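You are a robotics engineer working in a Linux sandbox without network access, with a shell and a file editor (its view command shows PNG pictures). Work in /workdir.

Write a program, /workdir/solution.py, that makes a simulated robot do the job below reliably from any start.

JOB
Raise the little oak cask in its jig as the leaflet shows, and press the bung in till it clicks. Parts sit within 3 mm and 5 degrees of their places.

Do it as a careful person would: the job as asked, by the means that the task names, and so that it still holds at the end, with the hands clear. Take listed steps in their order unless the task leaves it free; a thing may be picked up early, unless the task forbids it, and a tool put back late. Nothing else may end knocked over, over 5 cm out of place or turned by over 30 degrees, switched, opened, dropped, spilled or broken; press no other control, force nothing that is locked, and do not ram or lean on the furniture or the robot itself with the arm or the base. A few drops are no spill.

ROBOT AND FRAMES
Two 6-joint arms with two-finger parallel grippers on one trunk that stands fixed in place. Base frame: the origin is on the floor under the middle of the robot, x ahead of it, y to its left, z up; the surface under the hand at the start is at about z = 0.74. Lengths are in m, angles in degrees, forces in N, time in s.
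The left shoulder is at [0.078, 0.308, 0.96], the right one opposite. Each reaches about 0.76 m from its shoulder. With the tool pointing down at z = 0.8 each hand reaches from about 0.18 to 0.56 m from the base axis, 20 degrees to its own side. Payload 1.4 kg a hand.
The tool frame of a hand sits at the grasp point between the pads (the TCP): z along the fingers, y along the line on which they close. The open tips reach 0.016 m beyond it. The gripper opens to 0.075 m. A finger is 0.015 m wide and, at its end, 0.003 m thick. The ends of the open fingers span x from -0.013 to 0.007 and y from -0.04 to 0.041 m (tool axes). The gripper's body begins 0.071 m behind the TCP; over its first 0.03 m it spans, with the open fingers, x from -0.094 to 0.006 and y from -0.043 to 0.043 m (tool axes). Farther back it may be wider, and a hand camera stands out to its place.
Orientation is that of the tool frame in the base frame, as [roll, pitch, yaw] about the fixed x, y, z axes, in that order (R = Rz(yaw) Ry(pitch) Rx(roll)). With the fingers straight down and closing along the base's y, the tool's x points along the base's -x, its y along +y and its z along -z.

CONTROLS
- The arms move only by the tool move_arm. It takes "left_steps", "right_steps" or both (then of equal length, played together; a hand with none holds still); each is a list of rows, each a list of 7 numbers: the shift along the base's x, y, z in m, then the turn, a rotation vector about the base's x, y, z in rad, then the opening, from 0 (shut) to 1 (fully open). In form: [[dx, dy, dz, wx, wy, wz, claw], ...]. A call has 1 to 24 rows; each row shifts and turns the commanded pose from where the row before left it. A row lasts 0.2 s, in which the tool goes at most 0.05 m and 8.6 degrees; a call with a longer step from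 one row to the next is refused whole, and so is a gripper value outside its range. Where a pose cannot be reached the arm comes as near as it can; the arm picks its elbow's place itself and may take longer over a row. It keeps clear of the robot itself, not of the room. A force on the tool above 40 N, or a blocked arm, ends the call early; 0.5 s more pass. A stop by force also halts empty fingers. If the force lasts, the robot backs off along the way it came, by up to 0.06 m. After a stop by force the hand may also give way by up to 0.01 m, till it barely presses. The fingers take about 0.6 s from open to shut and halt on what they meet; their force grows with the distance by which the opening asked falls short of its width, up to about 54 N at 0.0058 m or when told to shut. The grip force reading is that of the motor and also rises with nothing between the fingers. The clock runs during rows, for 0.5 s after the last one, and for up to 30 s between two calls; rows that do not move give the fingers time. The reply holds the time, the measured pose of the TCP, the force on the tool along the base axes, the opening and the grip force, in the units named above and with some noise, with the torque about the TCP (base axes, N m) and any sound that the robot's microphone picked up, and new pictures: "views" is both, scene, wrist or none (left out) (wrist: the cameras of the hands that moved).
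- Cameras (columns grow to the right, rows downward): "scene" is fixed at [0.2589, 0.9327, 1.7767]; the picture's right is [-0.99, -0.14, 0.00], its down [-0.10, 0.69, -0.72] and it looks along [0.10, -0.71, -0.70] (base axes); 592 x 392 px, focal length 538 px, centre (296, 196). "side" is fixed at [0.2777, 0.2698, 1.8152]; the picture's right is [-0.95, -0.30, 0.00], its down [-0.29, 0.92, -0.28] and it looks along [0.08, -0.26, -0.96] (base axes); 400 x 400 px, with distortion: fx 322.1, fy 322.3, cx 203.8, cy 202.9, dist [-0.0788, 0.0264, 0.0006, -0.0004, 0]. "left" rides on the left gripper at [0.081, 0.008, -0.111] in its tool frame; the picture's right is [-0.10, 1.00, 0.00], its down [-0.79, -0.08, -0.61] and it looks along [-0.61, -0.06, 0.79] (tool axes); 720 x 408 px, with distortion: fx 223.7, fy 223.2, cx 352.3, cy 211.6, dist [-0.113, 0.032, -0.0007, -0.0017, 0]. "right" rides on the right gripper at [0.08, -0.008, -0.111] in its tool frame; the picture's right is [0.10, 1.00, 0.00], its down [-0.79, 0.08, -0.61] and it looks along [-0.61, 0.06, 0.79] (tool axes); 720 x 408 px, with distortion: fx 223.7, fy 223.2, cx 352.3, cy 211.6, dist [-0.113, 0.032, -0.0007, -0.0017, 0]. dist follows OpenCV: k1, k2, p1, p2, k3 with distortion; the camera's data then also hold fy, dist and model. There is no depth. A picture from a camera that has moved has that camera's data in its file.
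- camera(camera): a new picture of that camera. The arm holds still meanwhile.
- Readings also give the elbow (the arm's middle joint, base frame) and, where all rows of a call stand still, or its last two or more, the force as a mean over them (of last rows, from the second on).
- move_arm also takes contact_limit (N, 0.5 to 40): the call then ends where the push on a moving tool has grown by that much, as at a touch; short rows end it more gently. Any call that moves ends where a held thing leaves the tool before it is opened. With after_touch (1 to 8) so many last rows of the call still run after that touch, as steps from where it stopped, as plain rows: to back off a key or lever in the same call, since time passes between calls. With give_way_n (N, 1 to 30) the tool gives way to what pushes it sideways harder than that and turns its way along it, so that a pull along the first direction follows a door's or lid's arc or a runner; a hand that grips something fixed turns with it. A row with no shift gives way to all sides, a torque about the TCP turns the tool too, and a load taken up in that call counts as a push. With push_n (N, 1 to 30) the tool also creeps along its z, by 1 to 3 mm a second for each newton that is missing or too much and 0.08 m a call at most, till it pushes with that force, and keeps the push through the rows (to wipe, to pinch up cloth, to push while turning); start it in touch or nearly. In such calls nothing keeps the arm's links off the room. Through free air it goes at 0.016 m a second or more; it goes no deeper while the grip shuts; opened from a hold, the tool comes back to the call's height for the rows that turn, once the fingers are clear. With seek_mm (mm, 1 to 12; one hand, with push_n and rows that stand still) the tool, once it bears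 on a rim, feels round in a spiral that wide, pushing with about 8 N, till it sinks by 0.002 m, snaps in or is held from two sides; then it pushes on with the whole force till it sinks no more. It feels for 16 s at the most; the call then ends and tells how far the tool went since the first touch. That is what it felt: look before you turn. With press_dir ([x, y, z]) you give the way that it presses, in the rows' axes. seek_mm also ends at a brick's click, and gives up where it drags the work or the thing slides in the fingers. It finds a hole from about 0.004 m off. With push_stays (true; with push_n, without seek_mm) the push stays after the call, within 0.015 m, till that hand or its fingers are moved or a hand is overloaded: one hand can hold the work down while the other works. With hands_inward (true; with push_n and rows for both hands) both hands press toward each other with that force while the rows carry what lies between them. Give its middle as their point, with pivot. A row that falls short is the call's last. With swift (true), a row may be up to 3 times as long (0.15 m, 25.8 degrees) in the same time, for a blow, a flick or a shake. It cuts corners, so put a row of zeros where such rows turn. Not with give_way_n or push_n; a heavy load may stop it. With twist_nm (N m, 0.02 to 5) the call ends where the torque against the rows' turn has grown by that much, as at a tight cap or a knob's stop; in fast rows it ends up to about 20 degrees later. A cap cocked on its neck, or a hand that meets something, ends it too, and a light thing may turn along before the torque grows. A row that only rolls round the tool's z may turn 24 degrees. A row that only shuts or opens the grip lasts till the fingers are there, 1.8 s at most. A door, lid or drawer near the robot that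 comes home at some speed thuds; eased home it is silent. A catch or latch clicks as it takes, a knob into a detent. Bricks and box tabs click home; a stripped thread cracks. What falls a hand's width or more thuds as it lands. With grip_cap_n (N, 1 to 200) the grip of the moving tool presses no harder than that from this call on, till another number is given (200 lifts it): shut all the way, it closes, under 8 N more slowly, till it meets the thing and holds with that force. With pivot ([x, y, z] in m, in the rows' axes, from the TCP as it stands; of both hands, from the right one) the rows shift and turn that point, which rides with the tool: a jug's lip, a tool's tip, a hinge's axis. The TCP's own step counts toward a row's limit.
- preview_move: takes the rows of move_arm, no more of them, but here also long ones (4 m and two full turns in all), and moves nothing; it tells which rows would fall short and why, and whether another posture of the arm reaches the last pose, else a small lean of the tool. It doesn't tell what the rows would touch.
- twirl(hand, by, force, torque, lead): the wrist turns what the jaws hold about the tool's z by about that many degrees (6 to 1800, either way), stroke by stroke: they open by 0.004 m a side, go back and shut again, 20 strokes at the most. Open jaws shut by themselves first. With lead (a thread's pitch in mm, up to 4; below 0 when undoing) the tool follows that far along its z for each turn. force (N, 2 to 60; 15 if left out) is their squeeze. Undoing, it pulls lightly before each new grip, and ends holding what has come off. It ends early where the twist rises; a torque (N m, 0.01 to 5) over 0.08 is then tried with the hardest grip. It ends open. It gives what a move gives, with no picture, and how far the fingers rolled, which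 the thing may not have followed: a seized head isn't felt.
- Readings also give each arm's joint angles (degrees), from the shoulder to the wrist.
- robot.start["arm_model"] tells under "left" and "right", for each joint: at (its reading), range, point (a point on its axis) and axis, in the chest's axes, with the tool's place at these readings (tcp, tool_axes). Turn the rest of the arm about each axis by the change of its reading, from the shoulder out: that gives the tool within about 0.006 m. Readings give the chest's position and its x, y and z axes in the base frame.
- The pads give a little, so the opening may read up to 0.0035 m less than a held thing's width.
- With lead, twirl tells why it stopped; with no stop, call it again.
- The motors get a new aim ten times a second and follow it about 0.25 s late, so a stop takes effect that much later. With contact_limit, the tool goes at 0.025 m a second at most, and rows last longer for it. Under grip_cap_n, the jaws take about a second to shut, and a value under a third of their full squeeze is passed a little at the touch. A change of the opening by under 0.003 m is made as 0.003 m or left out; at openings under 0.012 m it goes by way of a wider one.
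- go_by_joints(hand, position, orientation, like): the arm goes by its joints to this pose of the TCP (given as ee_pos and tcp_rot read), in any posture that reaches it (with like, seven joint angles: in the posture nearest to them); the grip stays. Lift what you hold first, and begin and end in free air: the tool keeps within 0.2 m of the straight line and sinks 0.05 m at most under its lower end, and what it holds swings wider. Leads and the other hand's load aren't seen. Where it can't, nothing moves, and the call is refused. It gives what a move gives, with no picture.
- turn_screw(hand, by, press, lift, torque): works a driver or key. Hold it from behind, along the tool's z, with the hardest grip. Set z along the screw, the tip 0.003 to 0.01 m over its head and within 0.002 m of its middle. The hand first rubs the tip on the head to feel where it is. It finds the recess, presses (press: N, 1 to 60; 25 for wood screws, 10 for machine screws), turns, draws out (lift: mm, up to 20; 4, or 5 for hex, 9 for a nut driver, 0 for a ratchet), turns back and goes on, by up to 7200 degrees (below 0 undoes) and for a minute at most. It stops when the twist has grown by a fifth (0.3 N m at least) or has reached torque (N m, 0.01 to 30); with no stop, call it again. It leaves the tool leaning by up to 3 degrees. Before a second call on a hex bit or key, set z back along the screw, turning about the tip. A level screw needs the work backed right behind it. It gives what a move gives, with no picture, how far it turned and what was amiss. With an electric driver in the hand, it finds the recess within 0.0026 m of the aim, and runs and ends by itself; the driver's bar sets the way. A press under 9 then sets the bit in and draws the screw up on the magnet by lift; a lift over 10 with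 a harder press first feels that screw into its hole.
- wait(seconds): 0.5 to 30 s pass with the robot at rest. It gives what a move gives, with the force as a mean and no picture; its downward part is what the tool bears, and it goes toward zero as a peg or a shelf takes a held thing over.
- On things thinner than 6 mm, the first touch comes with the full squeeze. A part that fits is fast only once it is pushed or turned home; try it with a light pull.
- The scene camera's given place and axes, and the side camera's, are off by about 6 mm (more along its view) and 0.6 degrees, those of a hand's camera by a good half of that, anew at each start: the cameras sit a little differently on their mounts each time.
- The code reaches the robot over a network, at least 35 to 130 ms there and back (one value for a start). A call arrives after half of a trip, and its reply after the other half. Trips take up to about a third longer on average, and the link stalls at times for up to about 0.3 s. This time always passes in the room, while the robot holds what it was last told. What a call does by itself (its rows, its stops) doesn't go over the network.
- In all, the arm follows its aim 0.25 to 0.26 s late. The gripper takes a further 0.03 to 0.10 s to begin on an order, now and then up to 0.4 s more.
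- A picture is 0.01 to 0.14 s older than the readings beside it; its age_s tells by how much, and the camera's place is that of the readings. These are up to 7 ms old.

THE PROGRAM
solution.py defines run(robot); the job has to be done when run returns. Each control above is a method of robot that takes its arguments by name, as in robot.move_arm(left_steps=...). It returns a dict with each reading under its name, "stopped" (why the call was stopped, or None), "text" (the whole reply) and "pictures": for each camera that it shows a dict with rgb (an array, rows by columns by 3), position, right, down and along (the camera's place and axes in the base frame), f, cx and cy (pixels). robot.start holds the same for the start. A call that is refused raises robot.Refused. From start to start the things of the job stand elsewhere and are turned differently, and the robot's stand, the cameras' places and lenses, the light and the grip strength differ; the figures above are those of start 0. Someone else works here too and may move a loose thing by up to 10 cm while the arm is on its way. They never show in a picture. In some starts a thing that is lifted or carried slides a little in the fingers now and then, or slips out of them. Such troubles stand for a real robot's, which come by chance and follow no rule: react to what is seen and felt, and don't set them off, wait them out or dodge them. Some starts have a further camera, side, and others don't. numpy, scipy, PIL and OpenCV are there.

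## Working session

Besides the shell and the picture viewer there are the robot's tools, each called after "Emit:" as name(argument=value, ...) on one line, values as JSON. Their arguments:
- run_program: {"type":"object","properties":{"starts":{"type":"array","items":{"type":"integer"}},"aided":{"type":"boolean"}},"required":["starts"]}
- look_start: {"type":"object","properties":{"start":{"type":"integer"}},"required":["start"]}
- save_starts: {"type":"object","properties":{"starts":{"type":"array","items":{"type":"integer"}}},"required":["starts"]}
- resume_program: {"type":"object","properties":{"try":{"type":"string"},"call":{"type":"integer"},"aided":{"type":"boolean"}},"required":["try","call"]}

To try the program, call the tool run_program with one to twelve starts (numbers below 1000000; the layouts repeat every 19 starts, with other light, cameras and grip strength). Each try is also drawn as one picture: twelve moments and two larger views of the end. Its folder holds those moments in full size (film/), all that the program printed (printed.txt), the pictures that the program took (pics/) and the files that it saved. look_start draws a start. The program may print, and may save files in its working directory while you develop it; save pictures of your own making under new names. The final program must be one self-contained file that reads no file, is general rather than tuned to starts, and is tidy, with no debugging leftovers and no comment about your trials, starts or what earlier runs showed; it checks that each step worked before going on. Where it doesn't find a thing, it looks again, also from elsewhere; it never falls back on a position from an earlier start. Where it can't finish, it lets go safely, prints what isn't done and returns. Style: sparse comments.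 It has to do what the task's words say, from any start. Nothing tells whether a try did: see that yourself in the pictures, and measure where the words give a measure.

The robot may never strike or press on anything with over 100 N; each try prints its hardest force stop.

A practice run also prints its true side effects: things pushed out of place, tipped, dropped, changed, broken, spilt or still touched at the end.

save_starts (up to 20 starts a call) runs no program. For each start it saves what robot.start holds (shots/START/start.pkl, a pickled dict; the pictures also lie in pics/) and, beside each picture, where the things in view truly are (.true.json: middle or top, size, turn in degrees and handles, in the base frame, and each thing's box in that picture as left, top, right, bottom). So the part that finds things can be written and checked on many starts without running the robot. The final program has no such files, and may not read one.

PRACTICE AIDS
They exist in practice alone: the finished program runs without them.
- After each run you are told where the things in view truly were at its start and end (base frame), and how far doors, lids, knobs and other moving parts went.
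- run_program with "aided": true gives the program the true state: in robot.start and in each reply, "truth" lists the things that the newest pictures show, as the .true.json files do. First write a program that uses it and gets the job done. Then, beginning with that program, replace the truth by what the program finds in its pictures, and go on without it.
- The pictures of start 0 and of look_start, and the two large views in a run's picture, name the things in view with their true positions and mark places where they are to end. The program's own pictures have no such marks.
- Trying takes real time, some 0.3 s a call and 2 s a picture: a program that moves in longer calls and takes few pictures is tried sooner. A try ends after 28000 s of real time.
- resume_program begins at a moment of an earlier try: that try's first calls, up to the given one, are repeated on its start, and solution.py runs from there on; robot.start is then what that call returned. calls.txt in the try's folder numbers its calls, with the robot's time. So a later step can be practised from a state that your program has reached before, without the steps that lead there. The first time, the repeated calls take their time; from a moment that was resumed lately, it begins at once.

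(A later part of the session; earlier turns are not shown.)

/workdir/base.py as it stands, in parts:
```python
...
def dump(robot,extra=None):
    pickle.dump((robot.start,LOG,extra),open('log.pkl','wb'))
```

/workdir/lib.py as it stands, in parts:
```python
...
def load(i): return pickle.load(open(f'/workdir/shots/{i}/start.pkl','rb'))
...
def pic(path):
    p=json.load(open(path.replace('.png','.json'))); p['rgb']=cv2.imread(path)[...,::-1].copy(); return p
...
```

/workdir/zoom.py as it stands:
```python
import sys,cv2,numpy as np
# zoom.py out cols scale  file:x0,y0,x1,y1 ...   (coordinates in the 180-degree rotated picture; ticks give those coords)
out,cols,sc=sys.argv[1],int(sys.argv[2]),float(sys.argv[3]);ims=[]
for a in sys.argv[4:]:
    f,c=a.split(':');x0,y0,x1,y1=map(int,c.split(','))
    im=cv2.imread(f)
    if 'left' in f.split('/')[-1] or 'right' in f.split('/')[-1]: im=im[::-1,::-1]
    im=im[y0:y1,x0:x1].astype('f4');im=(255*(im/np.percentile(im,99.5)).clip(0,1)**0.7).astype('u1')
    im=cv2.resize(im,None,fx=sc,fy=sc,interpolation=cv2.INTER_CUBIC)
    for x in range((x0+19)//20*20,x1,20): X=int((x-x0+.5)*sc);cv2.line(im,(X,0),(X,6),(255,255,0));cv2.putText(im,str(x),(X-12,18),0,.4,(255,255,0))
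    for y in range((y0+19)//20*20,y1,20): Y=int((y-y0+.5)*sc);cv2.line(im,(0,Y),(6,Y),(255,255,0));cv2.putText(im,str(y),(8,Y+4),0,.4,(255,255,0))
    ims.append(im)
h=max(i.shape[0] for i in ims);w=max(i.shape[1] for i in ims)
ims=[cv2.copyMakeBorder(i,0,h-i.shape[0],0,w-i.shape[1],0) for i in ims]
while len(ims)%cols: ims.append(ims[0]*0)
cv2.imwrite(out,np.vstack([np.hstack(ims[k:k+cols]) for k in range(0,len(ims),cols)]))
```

View /workdir/v/a.png

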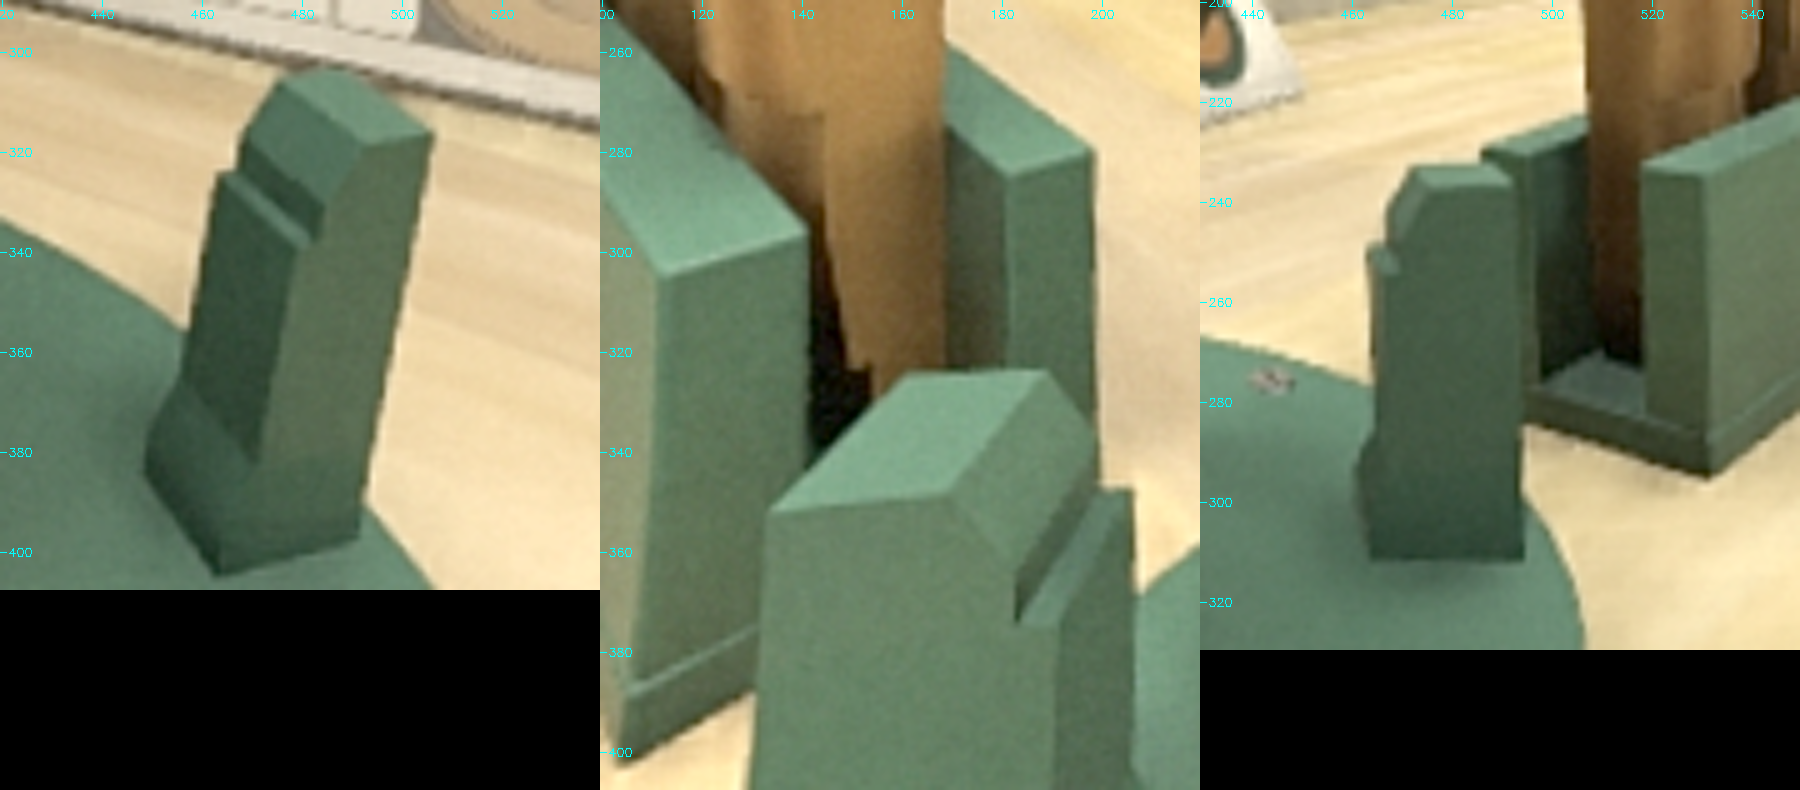

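```bash
cd /workdir
cat > vis.py <<'E'
import cv2
import numpy as np
from scipy.spatial.transform import Rotation as Rot

TABLE, GREEN, OAK, CHAR, BLACK, STEEL, RED, FINGER, HIDDEN = range(9)


def pose(p=(0, 0, 0), R=np.eye(3)):
    T = np.eye(4)
    T[:3, :3], T[:3, 3] = R, p
    return T


def turn(axis, deg):
    return Rot.from_euler(axis, deg, degrees=True).as_matrix()


def apply(T, X):
    return np.asarray(X) @ T[:3, :3].T + T[:3, 3]


def twist(v):
    return pose(v[:3], Rot.from_rotvec(v[3:]).as_matrix())


def untwist(T):
    return np.r_[T[:3, 3], Rot.from_matrix(T[:3, :3]).as_rotvec()]


inv = np.linalg.inv


class Mesh:
    """Closed triangle mesh that knows which two faces meet at each edge."""

    def __init__(self, *pieces):
        starts = np.cumsum([0] + [len(p[0]) for p in pieces])
        self.V = np.vstack([p[0] for p in pieces])
        self.F = np.vstack([p[1] + s for p, s in zip(pieces, starts)])
        self.stuff = np.concatenate([p[2] for p in pieces])
        a, b, c = self.V[self.F.T]
        n = np.cross(b - a, c - a)
        self.N = n / (np.linalg.norm(n, axis=1)[:, None] + 1e-15)
        faces = {}
        for i, f in enumerate(self.F.tolist()):
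            for k in range(3):
                faces.setdefault(tuple(sorted((f[k], f[k - 1]))), []).append(i)
        faces = {e: f for e, f in faces.items() if len(f) == 2}
        self.E, self.EF = np.array(list(faces)), np.array(list(faces.values()))
        self.bend = np.einsum('ij,ij->i', *self.N[self.EF.T])


def loft(rings, stuff, ring=False, cap=None):
    """Skin over a stack of outlines, closed into a ring or by a cap at both ends."""
    rings = np.array(rings, float)
    n, m = rings.shape[:2]
    stuff = np.broadcast_to(stuff, m)
    F, S = [], []
    for i in range(n if ring else n - 1):
        for k in range(m):
            a, b = i * m + k, i * m + (k + 1) % m
            c, d = (i + 1) % n * m + (k + 1) % m, (i + 1) % n * m + k
            F += [(a, b, c), (a, c, d)]
            S += [stuff[k]] * 2
    if not ring:
        for a, b, c in cap or [(0, k, k + 1) for k in range(1, m - 1)]:
            F += [(a, c, b), tuple((n - 1) * m + np.array([a, b, c]))]
            S += [stuff[0]] * 2
    V, F = rings.reshape(-1, 3), np.array(F)
    if np.linalg.det(V[F] - V.mean(0)).sum() < 0:
        F = F[:, ::-1]
    return V, F, np.array(S)


def lathe(profile, stuff, n=48):
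    a = np.arange(n) * 2 * np.pi / n
    return loft([[(r * np.cos(t), r * np.sin(t), z) for r, z in profile] for t in a], stuff, ring=True)


def moved(piece, T):
    return apply(T, piece[0]), piece[1], piece[2]


class Lens:
    def __init__(self, pic):
        self.f = np.array([pic['f'], pic.get('fy', pic['f'])])
        self.c = np.array([pic['cx'], pic['cy']])
        self.k = np.array(pic.get('dist', [0] * 5), float)
        self.size = np.array(pic['rgb'].shape[1::-1])

    def pixels(self, X):
        z = np.maximum(X[..., 2], 1e-3)
        x, y = X[..., 0] / z, X[..., 1] / z
        k1, k2, p1, p2, k3 = self.k
        r = x * x + y * y
        g = 1 + r * (k1 + r * (k2 + r * k3))
        return np.stack([x * g + 2 * p1 * x * y + p2 * (r + 2 * x * x),
                         y * g + 2 * p2 * x * y + p1 * (r + 2 * y * y)], -1) * self.f + self.c

    def rays(self, uv):
        K = np.array([[self.f[0], 0, self.c[0]], [0, self.f[1], self.c[1]], [0, 0, 1]])
        n = cv2.undistortPointsIter(np.array(uv, float).reshape(-1, 1, 2), K, self.k, None, None, (1, 25, 0))
        return np.c_[n.reshape(-1, 2), np.ones(len(n))]

    def inside(self, uv, margin):
        return np.all((uv > margin) & (uv < self.size - 1 - margin), -1)


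def camera_pose(pic):
    axes = np.array([pic['right'], pic['down'], pic['along']], float).T
    return pose(pic['position'], Rot.from_matrix(axes).as_matrix())


class Scene:
    """Bodies (mesh, pose in the camera's frame) as one camera sees them."""

    def __init__(self, lens, bodies):
        self.lens, self.bodies, self.front = lens, bodies, []
        tris, stuff, owner = [], [], []
        for i, (mesh, T) in enumerate(bodies):
            eye = inv(T)[:3, 3]
            front = np.einsum('ij,ij->i', mesh.N, eye - mesh.V[mesh.F[:, 0]]) > 0
            self.front.append(front)
            P = apply(T, mesh.V)[mesh.F]
            keep = front & (P[..., 2].min(1) > 0.008)
            tris.append(P[keep])
            stuff.append(mesh.stuff[keep])
            owner.append(np.full(keep.sum(), i))
        P = np.vstack(tris)
        ok = np.abs(np.linalg.det(P)) > 1e-15
        P, self.stuff, self.owner = P[ok], np.concatenate(stuff)[ok], np.concatenate(owner)[ok]
        flat = (P[..., :2] / P[..., 2:]).astype('f4')
        self.low, self.high = flat.min(1), flat.max(1)
        self.solve = inv(P.transpose(0, 2, 1))

    def cast(self, rays):
        """Depth, material and body that each ray (z = 1) meets first."""
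        depth, stuff, owner = np.full(len(rays), np.inf), np.full(len(rays), TABLE), np.full(len(rays), -1)
        order = np.argsort(rays[:, 0])
        for part in np.array_split(order, len(order) // 300 + 1):
            if not len(part):
                continue
            x, y = rays[part, :2].astype('f4').T[:, :, None]
            near = np.flatnonzero((self.high[:, 0] >= x.min()) & (self.low[:, 0] <= x.max()))
            lo, hi = self.low[near], self.high[near]
            i, j = np.nonzero((x >= lo[:, 0]) & (x <= hi[:, 0]) & (y >= lo[:, 1]) & (y <= hi[:, 1]))
            i, j = part[i], near[j]
            w = np.einsum('nij,nj->ni', self.solve[j], rays[i])
            hit = w.min(1) >= 0
            i, j, z = i[hit], j[hit], 1 / w[hit].sum(1)
            far_first = np.argsort(-z)
            i, j = i[far_first], j[far_first]
            depth[i], stuff[i], owner[i] = z[far_first], self.stuff[j], self.owner[j]
        return depth, stuff, owner

    def outline(self, index, spacing=3.0, creases=False, side=2.0):
        """Points on the visible edges of one body, with what lies on either side of each."""
        mesh, T = self.bodies[index]
        front = self.front[index][mesh.EF]
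        rim = front[:, 0] != front[:, 1]
        seam = front.all(1) & (mesh.stuff[mesh.EF[:, 0]] != mesh.stuff[mesh.EF[:, 1]])
        edges = np.flatnonzero(rim | seam | (creases & front.all(1) & (mesh.bend < 0.85)))
        ends = apply(T, mesh.V[mesh.E[edges]])
        uv = self.lens.pixels(ends)
        ok = (ends[..., 2].min(1) > 0.015) & self.lens.inside(uv, -60).all(1)
        edges, uv = edges[ok], uv[ok]
        length = np.r_[0, np.cumsum(np.linalg.norm(uv[:, 1] - uv[:, 0], axis=1))]
        at = np.arange(spacing / 2, length[-1], spacing)
        k = np.searchsorted(length, at) - 1
        edge, t = edges[k], ((at - length[k]) / (length[k + 1] - length[k]))[:, None]
        a, b = mesh.V[mesh.E[edge].T]
        X = a + (b - a) * t
        C = apply(T, X)
        uv = self.lens.pixels(C)
        d = self.lens.pixels(apply(T, X + (b - a) * 0.01)) - uv
        normal = d[:, ::-1] * [1, -1] / (np.linalg.norm(d, axis=1)[:, None] + 1e-12)
        ok = self.lens.inside(uv, 4)
        ok[ok] = self.cast(C[ok] / C[ok, 2:])[0] > C[ok, 2] - 4e-4
        out = dict(X=X, uv=uv, normal=normal, edge=edge, t=t, rim=rim[edge], depth=C[:, 2])
        out = {k: v[ok] for k, v in out.items()}
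        n = len(out['X'])
        beside = out['uv'][:, None] + out['normal'][:, None] * np.array([-side, side])[:, None]
        _, stuff, owner = self.cast(self.lens.rays(beside)) if n else (0, np.zeros(0, int), np.zeros(0, int))
        out['stuff'], out['owner'] = stuff.reshape(n, 2), owner.reshape(n, 2)
        return select(out, (out['stuff'] != HIDDEN).all(1))


def select(points, keep):
    return {k: v[keep] for k, v in points.items()}


def sample(image, uv):
    uv = uv.astype('f4')
    return cv2.remap(image, uv[..., 0], uv[..., 1], cv2.INTER_LINEAR, borderMode=cv2.BORDER_REPLICATE)


def across(image, points, offsets):
    """Picture values along each point's normal, averaged a little along the edge."""
    n = points['normal'][:, None]
    uv = points['uv'][:, None] + n * offsets[:, None]
    along = n[..., ::-1] * [1, -1]
    return sum(sample(image, uv + along * s) for s in (-1, 0, 1)) / 3


def peak(score, offsets, reach):
    """Place and height of the best local maximum of each row, preferring near ones."""
    mid = score[:, 1:-1]
    top = (mid >= score[:, :-2]) & (mid > score[:, 2:])
    k = np.argmax(np.where(top, mid, 0) * np.exp(-0.5 * (offsets[1:-1] / reach) ** 2), 1)
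    rows = np.arange(len(k))
    a, b, c = score[rows, k], score[rows, k + 1], score[rows, k + 2]
    fine = np.clip(0.5 * (a - c) / np.minimum(a - 2 * b + c, -1e-9), -1, 1)
    return offsets[k + 1] + fine * (offsets[1] - offsets[0]), np.where(top[rows, k], b, 0)
E
cat > geo.py <<'E'
from vis import *
G=dict(jx=.540,jR=.080,jh=.015,rr=.0145,rd=.003,po=.072,pw=.012,pf=.0547,pfz=.004,pcz=.011,pm=.0575,plz=.036,pu=.060,puz=.040,pt=.063,ptz=.046,
  rx=.508,rw=.0165,ri=.0105,rh=.045,rb=.004,ly0=.064,ly1=.344,ry0=-.164,ry1=-.388)
def box(x0,x1,y0,y1,z0,z1,stuff,n=1):
    return loft([[(x0,y,z0),(x1,y,z0),(x1,y,z1),(x0,y,z1)] for y in np.linspace(y0,y1,n+1)],stuff)
def fixtures(g):
    h=.74+g['jh'];J=pose((g['jx'],-.05,h))
    P=[moved(lathe([(1e-4,-g['rd']),(g['rr'],-g['rd']),(g['rr'],0),(g['jR'],0),(g['jR'],-g['jh']),(1e-4,-g['jh'])],GREEN,96),J)]
    prof=[(g['po'],0),(g['po'],g['ptz']),(g['pt'],g['ptz']),(g['pu'],g['puz']),(g['pu'],g['plz']),(g['pm'],g['plz']),(g['pm'],g['pcz']),(g['pf'],g['pfz']),(g['pf'],0)]
    for a in range(45,360,90): P.append(moved(loft([[(r,y*g['pw']/2,z) for r,z in prof] for y in (-1,1)],GREEN),J@pose(R=turn('z',a))))
    for y0,y1 in [(g['ly0'],g['ly1']),(g['ry1'],g['ry0'])]:
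        x=g['rx'];w=g['rw'];i=g['ri'];b=.74+g['rb'];t=.74+g['rh']
        prof=[(-w,.74),(w,.74),(w,t),(i,t),(i,b),(-i,b),(-i,t),(-w,t)]
        P.append(loft([[(x+a,y,z) for a,z in prof] for y in np.linspace(y0,y1,15)],GREEN,cap=[(0,1,4),(1,2,3),(1,3,4),(0,4,5),(0,5,6),(0,6,7)]))
    return P
S=dict(si=.043,sa=19.5,r0=.051,z1=.018,r1=.053,r2=.056,z2=.05,r3=.059,r4=.060,z3=.095,r5=.059,r6=.056,z4=.122,r7=.054,r8=.051,z5=.135,r9=.049)
def stave(s):
    o=[(s['r0'],0),(s['r0'],s['z1']),(s['r1'],s['z1']),(s['r2'],s['z2']),(s['r3'],s['z2']),(s['r4'],.07),(s['r5'],s['z3']),(s['r6'],s['z3']),(s['r7'],s['z4']),(s['r8'],s['z4']),(s['r8'],s['z5']),(s['r9'],.14)]
    prof=o+[(s['si'],.14),(s['si'],.07),(s['si'],0)];m=len(prof)
    cap=[(m-1,k,k+1) for k in range(5)]+[(m-1,5,m-2),(m-2,5,m-3)]+[(m-3,k,k+1) for k in range(5,11)]
    return [loft([[(r*np.cos(a),r*np.sin(a),z) for r,z in prof] for a in np.radians(s['sa'])*np.linspace(-1,1,7)],[OAK]*(m-3)+[CHAR,CHAR,OAK],cap=cap)]
RACK=[.092,.148,.204,.26,.316,-.192,-.248,-.304,-.36]
def handmask(w):
    P=[box(-.1,.012,-.05,.05,-.16,-.066,HIDDEN)]
    for s in (-1,1):
        P.append(loft([[(x,s*(w/2+y),z) for x,y in [(x0,-.002),(x1,-.002),(x1,t),(x0,t)]] for z,x0,x1,t in [(.018,-.016,.009,.006),(-.07,-.07,.012,.03)]],HIDDEN))
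    return Mesh(*P)
MOUNT={'left':pose([.081,.008,-.111],Rot.from_matrix(np.array([[-.10,1,0],[-.79,-.08,-.61],[-.61,-.06,.79]]).T).as_matrix()),
 'right':pose([.08,-.008,-.111],Rot.from_matrix(np.array([[.10,1,0],[-.79,.08,-.61],[-.61,.06,.79]]).T).as_matrix())}
def draw(rgb,pts,sc=2,rot=True):
    im=cv2.resize(rgb[...,::-1],None,fx=sc,fy=sc,interpolation=cv2.INTER_CUBIC)
    for uv,c in pts:
        for p in uv: cv2.circle(im,tuple(np.round(((p+.5)*sc-.5)*8).astype(int)),5,c,-1,16,3)
    return im[::-1,::-1].copy() if rot else im
E
cat > ba0.py <<'E'
from geo import *
from lib import pic
import glob,pickle,time
from scipy.optimize import least_squares
np.set_printoptions(precision=2,suppress=True,linewidth=200)
fx=Mesh(*fixtures(G));st=Mesh(*stave(S));hm=handmask(.075)
staves=[pose((.508+.0503,y,.748),turn('z',180)) for y in RACK]
def green(rgb):
    c=np.log(cv2.GaussianBlur(rgb.astype('f4'),(0,0),.7)+8);return c[...,1]-c[...,0]
def locate(p,h,fx=fx):
    L=Lens(p);T=camera_pose(p);g=green(p['rgb']);gm=np.clip((g-.0)/.3,0,1)
    for it,reach in enumerate([None,20,12,8,5,3]):
        sc=Scene(L,[(fx,inv(T)),(hm,inv(MOUNT[h]))]+[(st,inv(T)@s) for s in staves])
        o=sc.outline(0);o=select(o,(o['stuff']==GREEN).sum(1)==1);sg=np.where(o['stuff'][:,1]==GREEN,1,-1)
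        if reach is None:
            n=o['normal']*sg[:,None]*4;best=-1e9
            for dx in range(-40,41,3):
                for dy in range(-40,41,3):
                    v=(sample(gm,(o['uv']+n+[dx,dy])[None])-sample(gm,(o['uv']-n+[dx,dy])[None])).sum()
                    if v>best: best,d=v,np.array([dx,dy])
            tgt=o['uv']+d;w=np.ones(len(tgt));reach=10
        else:
            off=np.arange(-reach-2,reach+2.1,.5);v=across(gm,o,off);s=(v[:,4:]-v[:,:-4])*sg[:,None]
            d,hh=peak(s,off[2:-2],reach);tgt=o['uv']+o['normal']*d[:,None];w=(hh>.15)*1.
        f=lambda x:np.r_[w*((L.pixels(apply(inv(T@twist(x)),o['X']))-tgt)*o['normal']).sum(1),x[:3]/.002]
        r=least_squares(f,np.zeros(6),loss='cauchy',f_scale=reach/4);T=T@twist(r.x)
    return T,np.median(np.abs(r.fun)),w.mean(),sc
if __name__=='__main__':
    fs=[f'runs/004_start7/pics/{n}_right.png' for n in '013 015 016 017 018 020 021 022 025 026 028 030'.split()]
    for r in ['005_start5','005_start7']: fs+=sorted(glob.glob(f'runs/{r}/pics/*right.png')+glob.glob(f'runs/{r}/pics/*left.png'))
    out={};ims=[]
    for f in fs:
        h='left' if 'left' in f else 'right';p=pic(f);t=time.time();T,m,w,sc=locate(p,h);out[f]=T
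        T0=camera_pose(p);print(f[5:],(T[:3,3]-T0[:3,3])*1000,np.degrees(untwist(T@inv(T0))[3:]),round(m,2),round(w,2),round(time.time()-t,2))
        if any(k in f for k in ['7/pics/016','5/pics/073','5/pics/150','7/pics/025']): ims.append(draw(p['rgb'],[(sc.outline(0,creases=True)['uv'],(0,0,255))]+[(sc.outline(i)['uv'],(255,0,0)) for i in range(2,11)],1.3))
    pickle.dump(out,open('poses.pkl','wb'));cv2.imwrite('v/a.png',np.vstack([np.hstack(ims[:2]),np.hstack(ims[2:4])]))
E
python3 ba0.py
```

```text
004_start7/pics/013_right.png [ 12.11 -17.7   19.94] [-1.81  2.48  5.97] 0.5 0.91 0.2
004_start7/pics/015_right.png [  2.53 -14.4    8.8 ] [-2.2   0.51  4.51] 0.35 0.89 0.21
004_start7/pics/016_right.png [  0.23 -16.44   3.94] [-1.71  0.22  5.12] 0.13 0.69 0.3
004_start7/pics/017_right.png [  1.62 -25.02   1.69] [-2.03  1.83  7.05] 0.28 0.9 0.25
004_start7/pics/018_right.png [ -4.85 -14.45   1.52] [-3.24  0.97  3.57] 0.15 0.87 0.16
004_start7/pics/020_right.png [-3.18  0.14 13.44] [-3.58  2.76  2.88] 0.26 0.78 0.19
004_start7/pics/021_right.png [-14.09 -24.88  -9.33] [ 1.44 -1.86  4.91] 0.53 0.93 0.24
004_start7/pics/022_right.png [-19.32 -18.78   6.25] [-2.53  0.38  2.83] 0.19 0.76 0.18
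004_start7/pics/025_right.png [ -0.99 -22.6  -18.7 ] [ 2.99 -0.48  5.18] 0.34 0.88 0.22
004_start7/pics/026_right.png [  9.83  -3.12 -25.04] [ 3.56 -0.49  3.92] 0.31 0.91 0.18
004_start7/pics/028_right.png [  2.01  -1.2  -10.81] [ 1.8  -3.26  3.26] 0.31 0.89 0.16
004_start7/pics/030_right.png [  5.11  -9.37 -16.23] [ 0.95 -1.52  5.17] 0.37 0.82 0.2
005_start5/pics/000_left.png [-34.9    4.02 -21.74] [ 0.83 -5.76 -0.99] 0.36 0.99 0.17
005_start5/pics/000_right.png [-22.66   6.19  -4.17] [-3.16 -1.39 -0.01] 0.33 0.99 0.18
005_start5/pics/071_right.png [ 0.41 -1.08 -5.28] [-2.22 -0.17  0.68] 0.23 0.71 0.21
005_start5/pics/073_right.png [ 0.95  1.9  -1.65] [-3.67  0.55 -0.33] 0.59 0.87 0.24
005_start5/pics/074_right.png [ 9.57 -9.84 -1.57] [-1.94  1.73  2.79] 0.28 0.8 0.22
005_start5/pics/075_right.png [-11.83  -5.48 -16.62] [-4.96  6.15  0.05] 0.24 0.97 0.23
005_start5/pics/077_right.png [ -9.78   3.86 -14.  ] [-1.49 -0.25  0.91] 0.31 0.99 0.22
005_start5/pics/147_left.png [-10.74  10.79 -10.12] [-1.67 -3.73 -2.4 ] 0.66 0.89 0.17
005_start5/pics/148_left.png [-14.07   0.7  -12.65] [ 0.43 -6.   -0.44] 0.38 0.7 0.21
005_start5/pics/150_left.png [-14.08   2.35  -4.15] [ 0.67 -3.09 -0.11] 0.37 0.73 0.25
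005_start5/pics/151_left.png [-25.69  -4.48  -8.04] [ 0.84 -5.54 -0.17] 0.47 0.87 0.22
005_start5/pics/152_left.png [-28.4    4.19 -24.99] [-0.66 -5.64 -1.58] 0.33 0.99 0.2
005_start7/pics/000_left.png [-24.02   0.57 -25.53] [ 0.96 -5.1  -0.81] 0.31 0.98 0.2
005_start7/pics/000_right.png [-24.46  -5.68   5.31] [-0.63 -1.12  2.97] 0.4 0.98 0.23
005_start7/pics/071_right.png [  9.83 -22.27  -1.96] [-1.5   0.07  6.88] 0.5 0.82 0.26
005_start7/pics/073_right.png [ -6.71 -15.41  -6.05] [-2.68 -2.93  3.01] 0.73 0.88 0.23
005_start7/pics/074_right.png [  7.92 -21.28   2.54] [-1.77  0.73  5.88] 0.54 0.86 0.2
005_start7/pics/075_right.png [ 3.72  1.84 10.99] [-3.47 -0.47  3.69] 0.29 0.95 0.15
005_start7/pics/077_right.png [-7.13 -8.94 -6.46] [ 0.28 -0.31  4.51] 0.25 0.99 0.19
005_start7/pics/147_left.png [-13.23  -1.47  -7.24] [-0.32 -4.57 -0.69] 0.51 0.9 0.19
005_start7/pics/148_left.png [ 4.31  5.44 -3.05] [-1.65 -1.93 -3.09] 0.44 0.78 0.21
005_start7/pics/149_left.png [-10.71  -4.24 -10.67] [ 0.44 -5.12  0.7 ] 0.68 0.79 0.2
005_start7/pics/151_left.png [-18.89  -9.52  -6.8 ] [ 1.14 -5.51  0.46] 0.59 0.93 0.17
005_start7/pics/152_left.png [-19.36   2.57 -28.09] [-0.19 -5.5  -1.32] 0.33 0.98 0.26
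```

View /workdir/v/a.png

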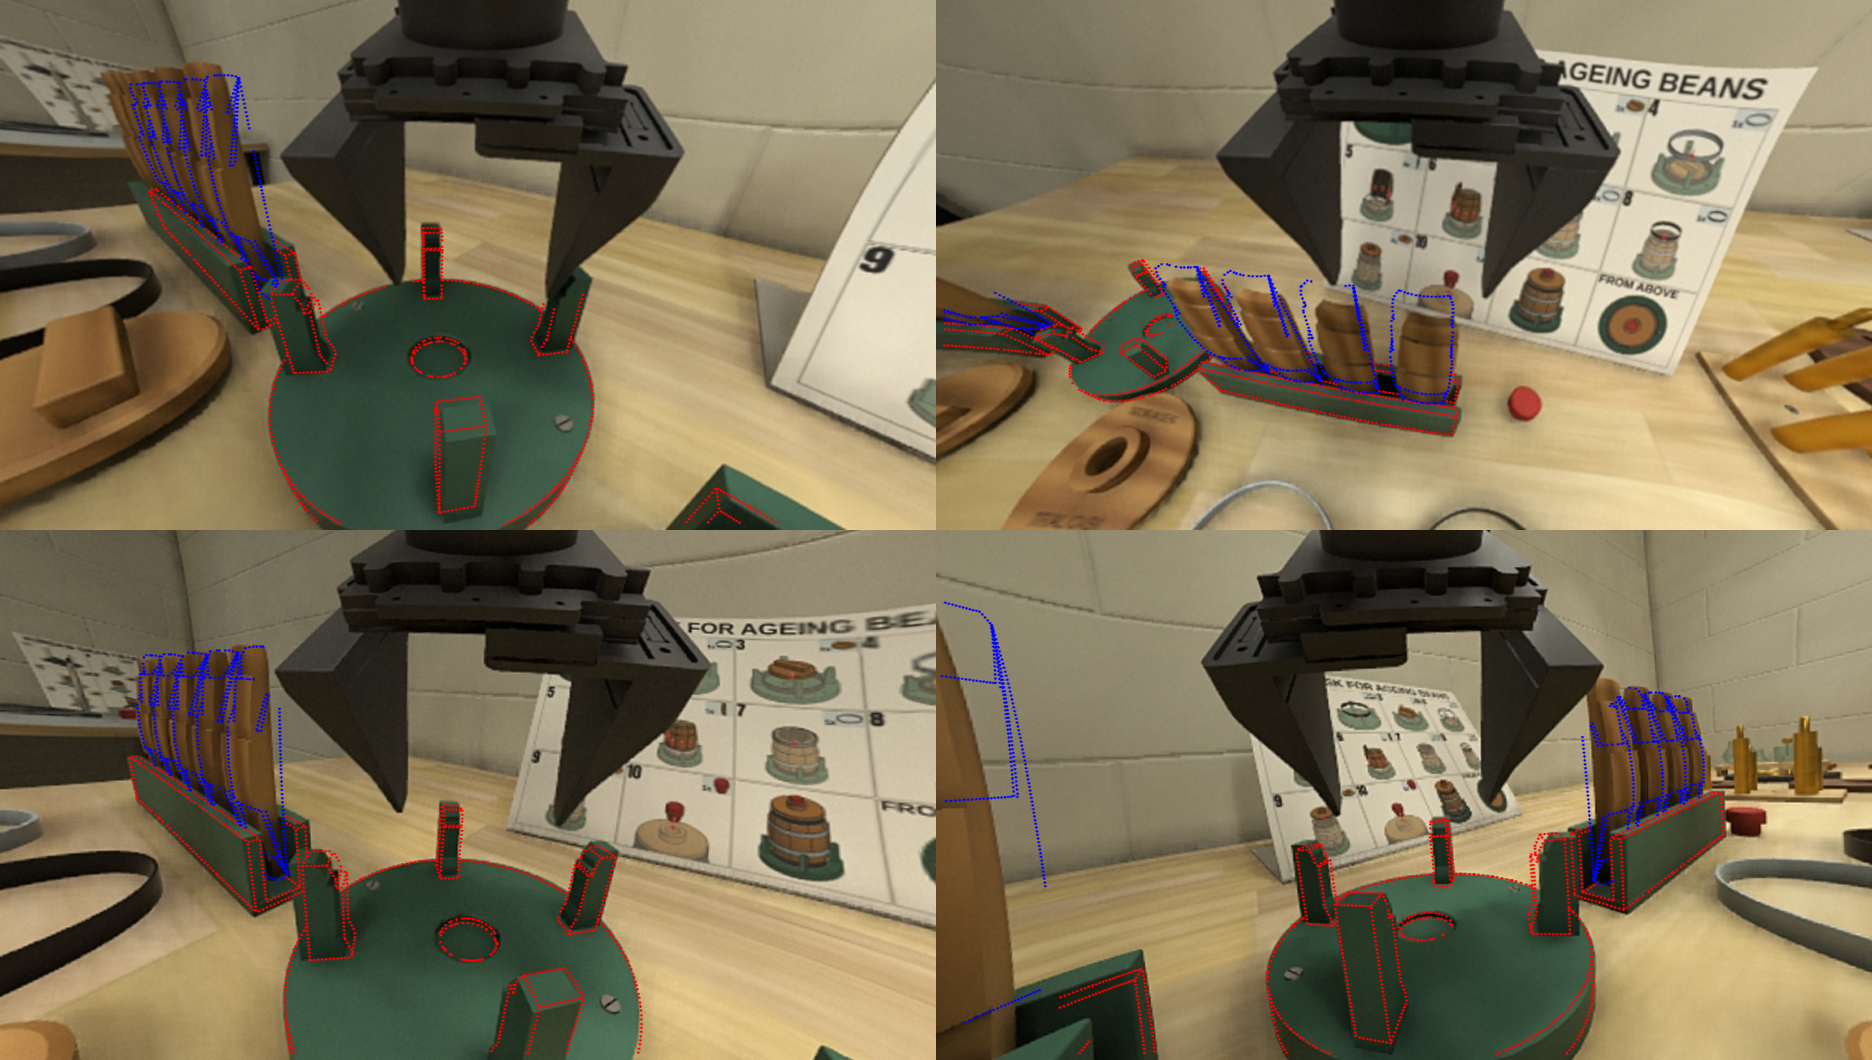

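```bash
cd /workdir; cat > ba.py <<'E'
from geo import *
from lib import pic
import pickle,time,json,sys
np.set_printoptions(precision=2,suppress=True,linewidth=200)
def edges(img,o,reach):
    off=np.arange(-reach-1.5,reach+1.6,.5);v=across(img,o,off);s=np.linalg.norm(v[:,3:]-v[:,:-3],axis=2)
    return peak(s,(off[3:]+off[:-3])/2,reach*.7)
def ba(P,free,poses,build,reaches,prior=.003,creases=True,fixpose=False,verbose=True,masks=None):
    """build(P,f)-> list of (name, piecesfn result, T_world); pieces cached by name"""
    pics={f:pic(f) for f in poses};imgs={f:cv2.GaussianBlur(p['rgb'].astype('f4'),(0,0),.6) for f,p in pics.items()}
    P0=dict(P);unit=np.array([50. if abs(P[k])>2 or k.endswith('_deg') else 1. for k in free]);eps=1e-5*unit*np.where(unit>1,20,1)
    for reach in reaches:
        variants=[build(P)]+[build({**P,k:P[k]+e}) for k,e in zip(free,eps)]
        meshes={n:Mesh(*pc) for n,pc in variants[0][0].items()}
        Vs=[{n:np.vstack([p[0] for p in pc]) for n,pc in v[0].items()} for v in variants]
        data={}
        for f,T in poses.items():
            L=Lens(pics[f]);bod=[v[1](f) for v in variants];C=inv(T)
            sc=Scene(L,[(meshes[n],C@B) for n,B in bod[0]]+(masks(f) if masks else []));rows=[]
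            for i,(n,B) in enumerate(bod[0]):
                o=sc.outline(i,creases=creases,spacing=2.5)
                if not len(o['X']): continue
                d,hh=edges(imgs[f],o,reach);w=np.clip((hh-2)/12,0,1)*np.where(o['rim'],1,.7)
                e=meshes[n].E[o['edge']];W=apply(B,o['X']);Xc=apply(C,W)
                res=lambda X:((L.pixels(X)-o['uv'])*o['normal']).sum(1)
                Gd=np.stack([res(Xc+1e-6*a)/1e-6 for a in np.eye(3)],1)
                Jp=np.c_[-Gd,-np.cross(Xc,Gd)]
                Jg=np.stack([((apply(C@b[i][1],V[n][e[:,0]]*(1-o['t'])+V[n][e[:,1]]*o['t'])-Xc)*Gd).sum(1)/ep for V,b,ep in zip(Vs[1:],bod[1:],eps)],1)
                rows.append((Jp,Jg,d,w))
            data[f]=[np.concatenate(x) for x in zip(*rows)]
        dg=np.zeros(len(free));dp={f:np.zeros(6) for f in poses};sig=prior*unit*np.where(unit>1,20,1)
        for it in range(6):
            H=np.diag(1/sig**2);b=np.array([P0[k]-P[k] for k in free])/sig**2;keep={};rs=[]
            for f,(Jp,Jg,d,w) in data.items():
                r=d-Jp@dp[f]-Jg@dg;W=w/(1+(r/(reach*.2 if it else reach))**2)/4;rs.append(r[w>.5])
                A=inv(Jp.T@(Jp*W[:,None])+np.eye(6)*(1e16 if fixpose else 1e3));B=Jp.T@(Jg*W[:,None]);a=Jp.T@(W*d)
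                H+=Jg.T@(Jg*W[:,None])-B.T@A@B;b+=Jg.T@(W*d)-B.T@A@a;keep[f]=A,B,a
            dg=np.linalg.solve(H,b);dp={f:A@(a-B@dg) for f,(A,B,a) in keep.items()}
        for k,x in zip(free,dg): P[k]+=x
        for f in poses: poses[f]=poses[f]@twist(dp[f])
        if verbose: print(reach,'med',np.median(np.abs(np.concatenate(rs))).round(3),end='; ')
    sd=np.sqrt(np.diag(inv(H)));print()
    print(' '.join(f'{k}={P[k]*(1000 if u==1 else 1):.2f}({s*(1000 if u==1 else 1):.2f})' for k,s,u in zip(free,sd,unit)))
    return P
def show(P,poses,build,fs,sc=1.3,crop=None,masks=None,cols=2,out='v/a.png'):
    ms,bf=build(P);ms={n:Mesh(*p) for n,p in ms.items()};ims=[]
    for k,f in enumerate(fs):
        p=pic(f);b=bf(f);s=Scene(Lens(p),[(ms[n],inv(poses[f])@B) for n,B in b]+(masks(f) if masks else []))
        im=draw((255*(p['rgb']/255)**.7).astype('u1'),[(s.outline(i,creases=True)['uv'],(0,0,255) if i==0 else (255,0,0)) for i in range(len(b))],sc)
        if crop: c=(np.array(crop[k])*sc).astype(int);im=im[c[1]:c[3],c[0]:c[2]]
        ims.append(im)
    h=max(i.shape[0] for i in ims);w=max(i.shape[1] for i in ims)
    ims=[cv2.copyMakeBorder(i,0,h-i.shape[0],0,w-i.shape[1],0) for i in ims]
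    while len(ims)%cols: ims.append(ims[0]*0)
    cv2.imwrite(out,np.vstack([np.hstack(ims[k:k+cols]) for k in range(0,len(ims),cols)]))
E
cat > ba1.py <<'E'
from ba import *
hm=handmask(.075)
masks=lambda f:[(hm,inv(MOUNT['left' if 'left' in f else 'right']))]
def build0(P):
    return {'fx':fixtures(P)},lambda f:[('fx',pose())]
def build(P):
    c=(P['si']*np.cos(np.radians(P['sa']))+P['r4'])/2
    b=[('fx',pose())]+[('st',pose((.508+c,y,.748),turn('z',180))) for y in RACK]
    return {'fx':fixtures(P),'st':stave(P)},lambda f:b
if __name__=='__main__':
    poses=pickle.load(open('poses.pkl','rb'));P={**G,**S}
    st=Mesh(*[(v,f,s*0+HIDDEN) for v,f,s in stave(S)])
    m2=lambda f:masks(f)+[(st,inv(poses[f])@pose((.558,y,.748),turn('z',180))) for y in RACK]
    ba(P,[k for k in G if k not in('rx','jR')],poses,build0,[6,6,5,4,4,3,3,2],masks=m2)
    pickle.dump((P,poses),open('ba1.pkl','wb'))
    show(P,poses,build,[f for f in poses if any(k in f for k in ['7/pics/016','5/pics/071','5/pics/150','7/pics/022'])],masks=masks)
E
time python3 ba1.py
```

```text
6 med 0.572; 6 med 0.29; 5 med 0.212; 4 med 0.206; 4 med 0.202; 3 med 0.189; 3 med 0.187; 2 med 0.176; 
jx=539.92(0.08) jh=15.39(0.18) rr=16.98(0.09) rd=1.83(0.20) po=75.00(0.07) pw=12.31(0.06) pf=56.86(0.10) pfz=6.35(0.75) pcz=12.59(0.70) pm=59.50(0.06) plz=36.69(0.15) pu=59.55(0.10) puz=36.59(0.17) pt=65.73(0.09) ptz=47.25(0.09) rw=19.29(0.05) ri=9.10(0.07) rh=49.85(0.18) rb=-0.39(0.27) ly0=63.20(0.15) ly1=355.44(1.26) ry0=-163.15(0.13) ry1=-399.46(0.68)
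real	0m7.824s
user	0m7.548s
sys	0m0.342s
```

View /workdir/v/a.png

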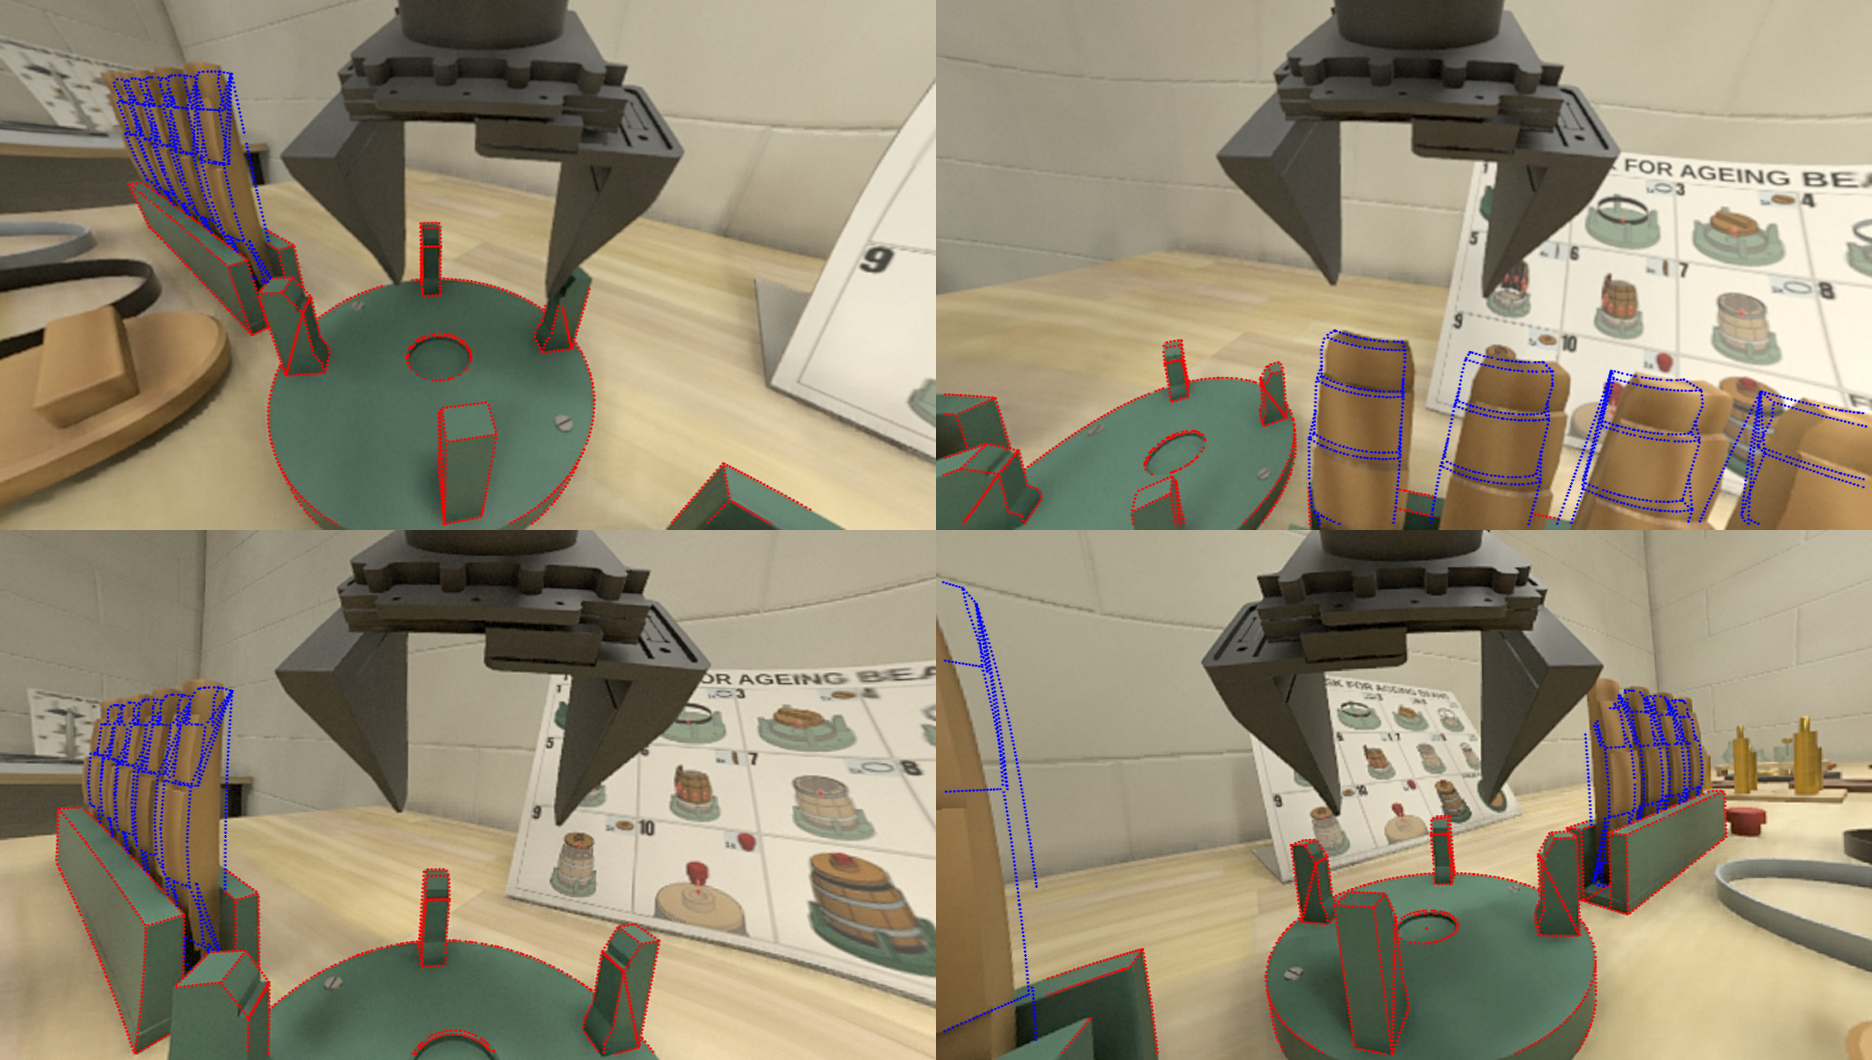

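```bash
cd /workdir; python3 - <<'E'
s=open('vis.py').read()
s=s.replace('''def loft(rings, stuff, ring=False, cap=None):''','''def ears(outline):
    """Triangles that fill a flat, possibly concave outline."""
    P = outline - outline.mean(0)
    normal = np.cross(P, np.roll(P, -1, 0)).sum(0)
    left, out = list(range(len(P))), []

    def area(a, b, c):
        return np.cross(P[b] - P[a], P[c] - P[a]) @ normal

    while len(left) > 3:
        corners = [(left[i - 2], left[i - 1], left[i]) for i in range(len(left))]
        free = [(a, b, c) for a, b, c in corners if area(a, b, c) > 1e-16 and not any(
            min(area(a, b, k), area(b, c, k), area(c, a, k)) > -1e-16 for k in left if k not in (a, b, c))]
        out.append(min(free or corners, key=lambda t: np.linalg.norm(P[t[0]] - P[t[2]])))
        left.remove(out[-1][1])
    return out + [tuple(left)]


def loft(rings, stuff, ring=False):''').replace("for a, b, c in cap or [(0, k, k + 1) for k in range(1, m - 1)]:","for a, b, c in ears(rings[0]):")
open('vis.py','w').write(s)
s=open('geo.py').read()
s=s.replace(",cap=[(0,1,4),(1,2,3),(1,3,4),(0,4,5),(0,5,6),(0,6,7)]","").replace(",cap=cap","")
s=s.replace("G=dict(","G0=dict(").replace("def box(","""G=dict(jx=.5392,jR=.078,jh=.015,rr=.0166,rd=.003,po=.0734,pw=.012,pf=.0555,pfz=.006,pcz=.012,pm=.0582,plz=.0335,pu=.0602,puz=.038,pt=.0643,ptz=.046,
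  rx=.508,rw=.0188,ri=.009,rh=.0488,rb=.008,ly0=.061,ly1=.347,ry0=-.161,ry1=-.391)
def hoop(r,t,h,stuff): return [lathe([(r-t,0),(r,0),(r,h),(r-t,h)],stuff)]
def box(""",1)
open('geo.py','w').write(s)
E
cat > ba2.py <<'E'
from ba1 import *
import ba1,functools,vis
_e=vis.ears;_c={}
def ears(o):
    k=len(o)
    if k==4: return [(0,1,2),(0,2,3)]
    if k not in _c: _c[k]=_e(o)
    return _c[k]
vis.ears=ears
P,poses=pickle.load(open('ba1.pkl','rb'))
o=np.array([.508,-.05,.74])
for f in poses: poses[f][:3,3]=o+(poses[f][:3,3]-o)*.978
P={**G,**S,'sx':0.}
HO={7:[('sh',.416,.178),('lh',.373,-.261),('lh',.395,.323),('sh',.385,-.417)],5:[('sh',.415,.14),('lh',.408,-.242),('lh',.381,.295),('sh',.376,-.389)]}
P.update(st=.0025,lt=.0025)
def build(P):
    c=(P['si']*np.cos(np.radians(P['sa']))+P['r4'])/2
    b=[('fx',pose())]+[('st',pose((.508+c+P['sx'],y,.748),turn('z',180))) for y in RACK]
    return {'fx':fixtures(P),'st':stave(P),'sh':hoop(.054,P['st'],.016,BLACK),'lh':hoop(.059,P['lt'],.014,STEEL)},lambda f:b+[(n,pose((x,y,.74))) for n,x,y in HO[7 if 'start7' in f else 5]]
ba(P,[k for k in P if k not in('st','lt','rb')],poses,build,[4,4,3,3,3,2,2],masks=masks,prior=.002)
pickle.dump((P,poses),open('ba2.pkl','wb'))
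show(P,poses,build,[f for f in poses if any(k in f for k in ['7/pics/030','5/pics/071','5/pics/150','7/pics/022'])],masks=masks)
E
time python3 ba2.py
```

```text
4 med 0.46; 4 med 0.38; 3 med 0.334; 3 med 0.333; 3 med 0.336; 2 med 0.308; 2 med 0.307; 
jx=540.67(0.10) jR=78.00(0.06) jh=15.49(0.11) rr=16.56(0.09) rd=1.81(0.20) po=73.13(0.07) pw=11.98(0.06) pf=55.46(0.10) pfz=6.35(0.71) pcz=12.38(0.66) pm=58.02(0.07) plz=35.75(0.14) pu=58.18(0.09) puz=35.72(0.16) pt=64.05(0.09) ptz=46.24(0.09) rx=509.57(0.08) rw=18.81(0.04) ri=8.93(0.04) rh=49.24(0.09) ly0=60.38(0.09) ly1=346.92(0.57) ry0=-160.45(0.11) ry1=-391.78(0.23) si=42.65(0.42) sa=20.05(0.14) r0=50.80(0.46) z1=16.02(0.52) r1=55.12(0.52) r2=56.21(0.43) z2=49.89(0.18) r3=58.24(0.40) r4=59.51(0.39) z3=91.39(0.13) r5=58.14(0.39) r6=56.90(0.39) z4=124.03(0.09) r7=53.45(0.39) r8=50.82(0.39) z5=139.92(0.11) r9=48.76(1.95) sx=-0.37(0.09)
real	0m27.555s
user	0m29.309s
sys	0m0.447s
```

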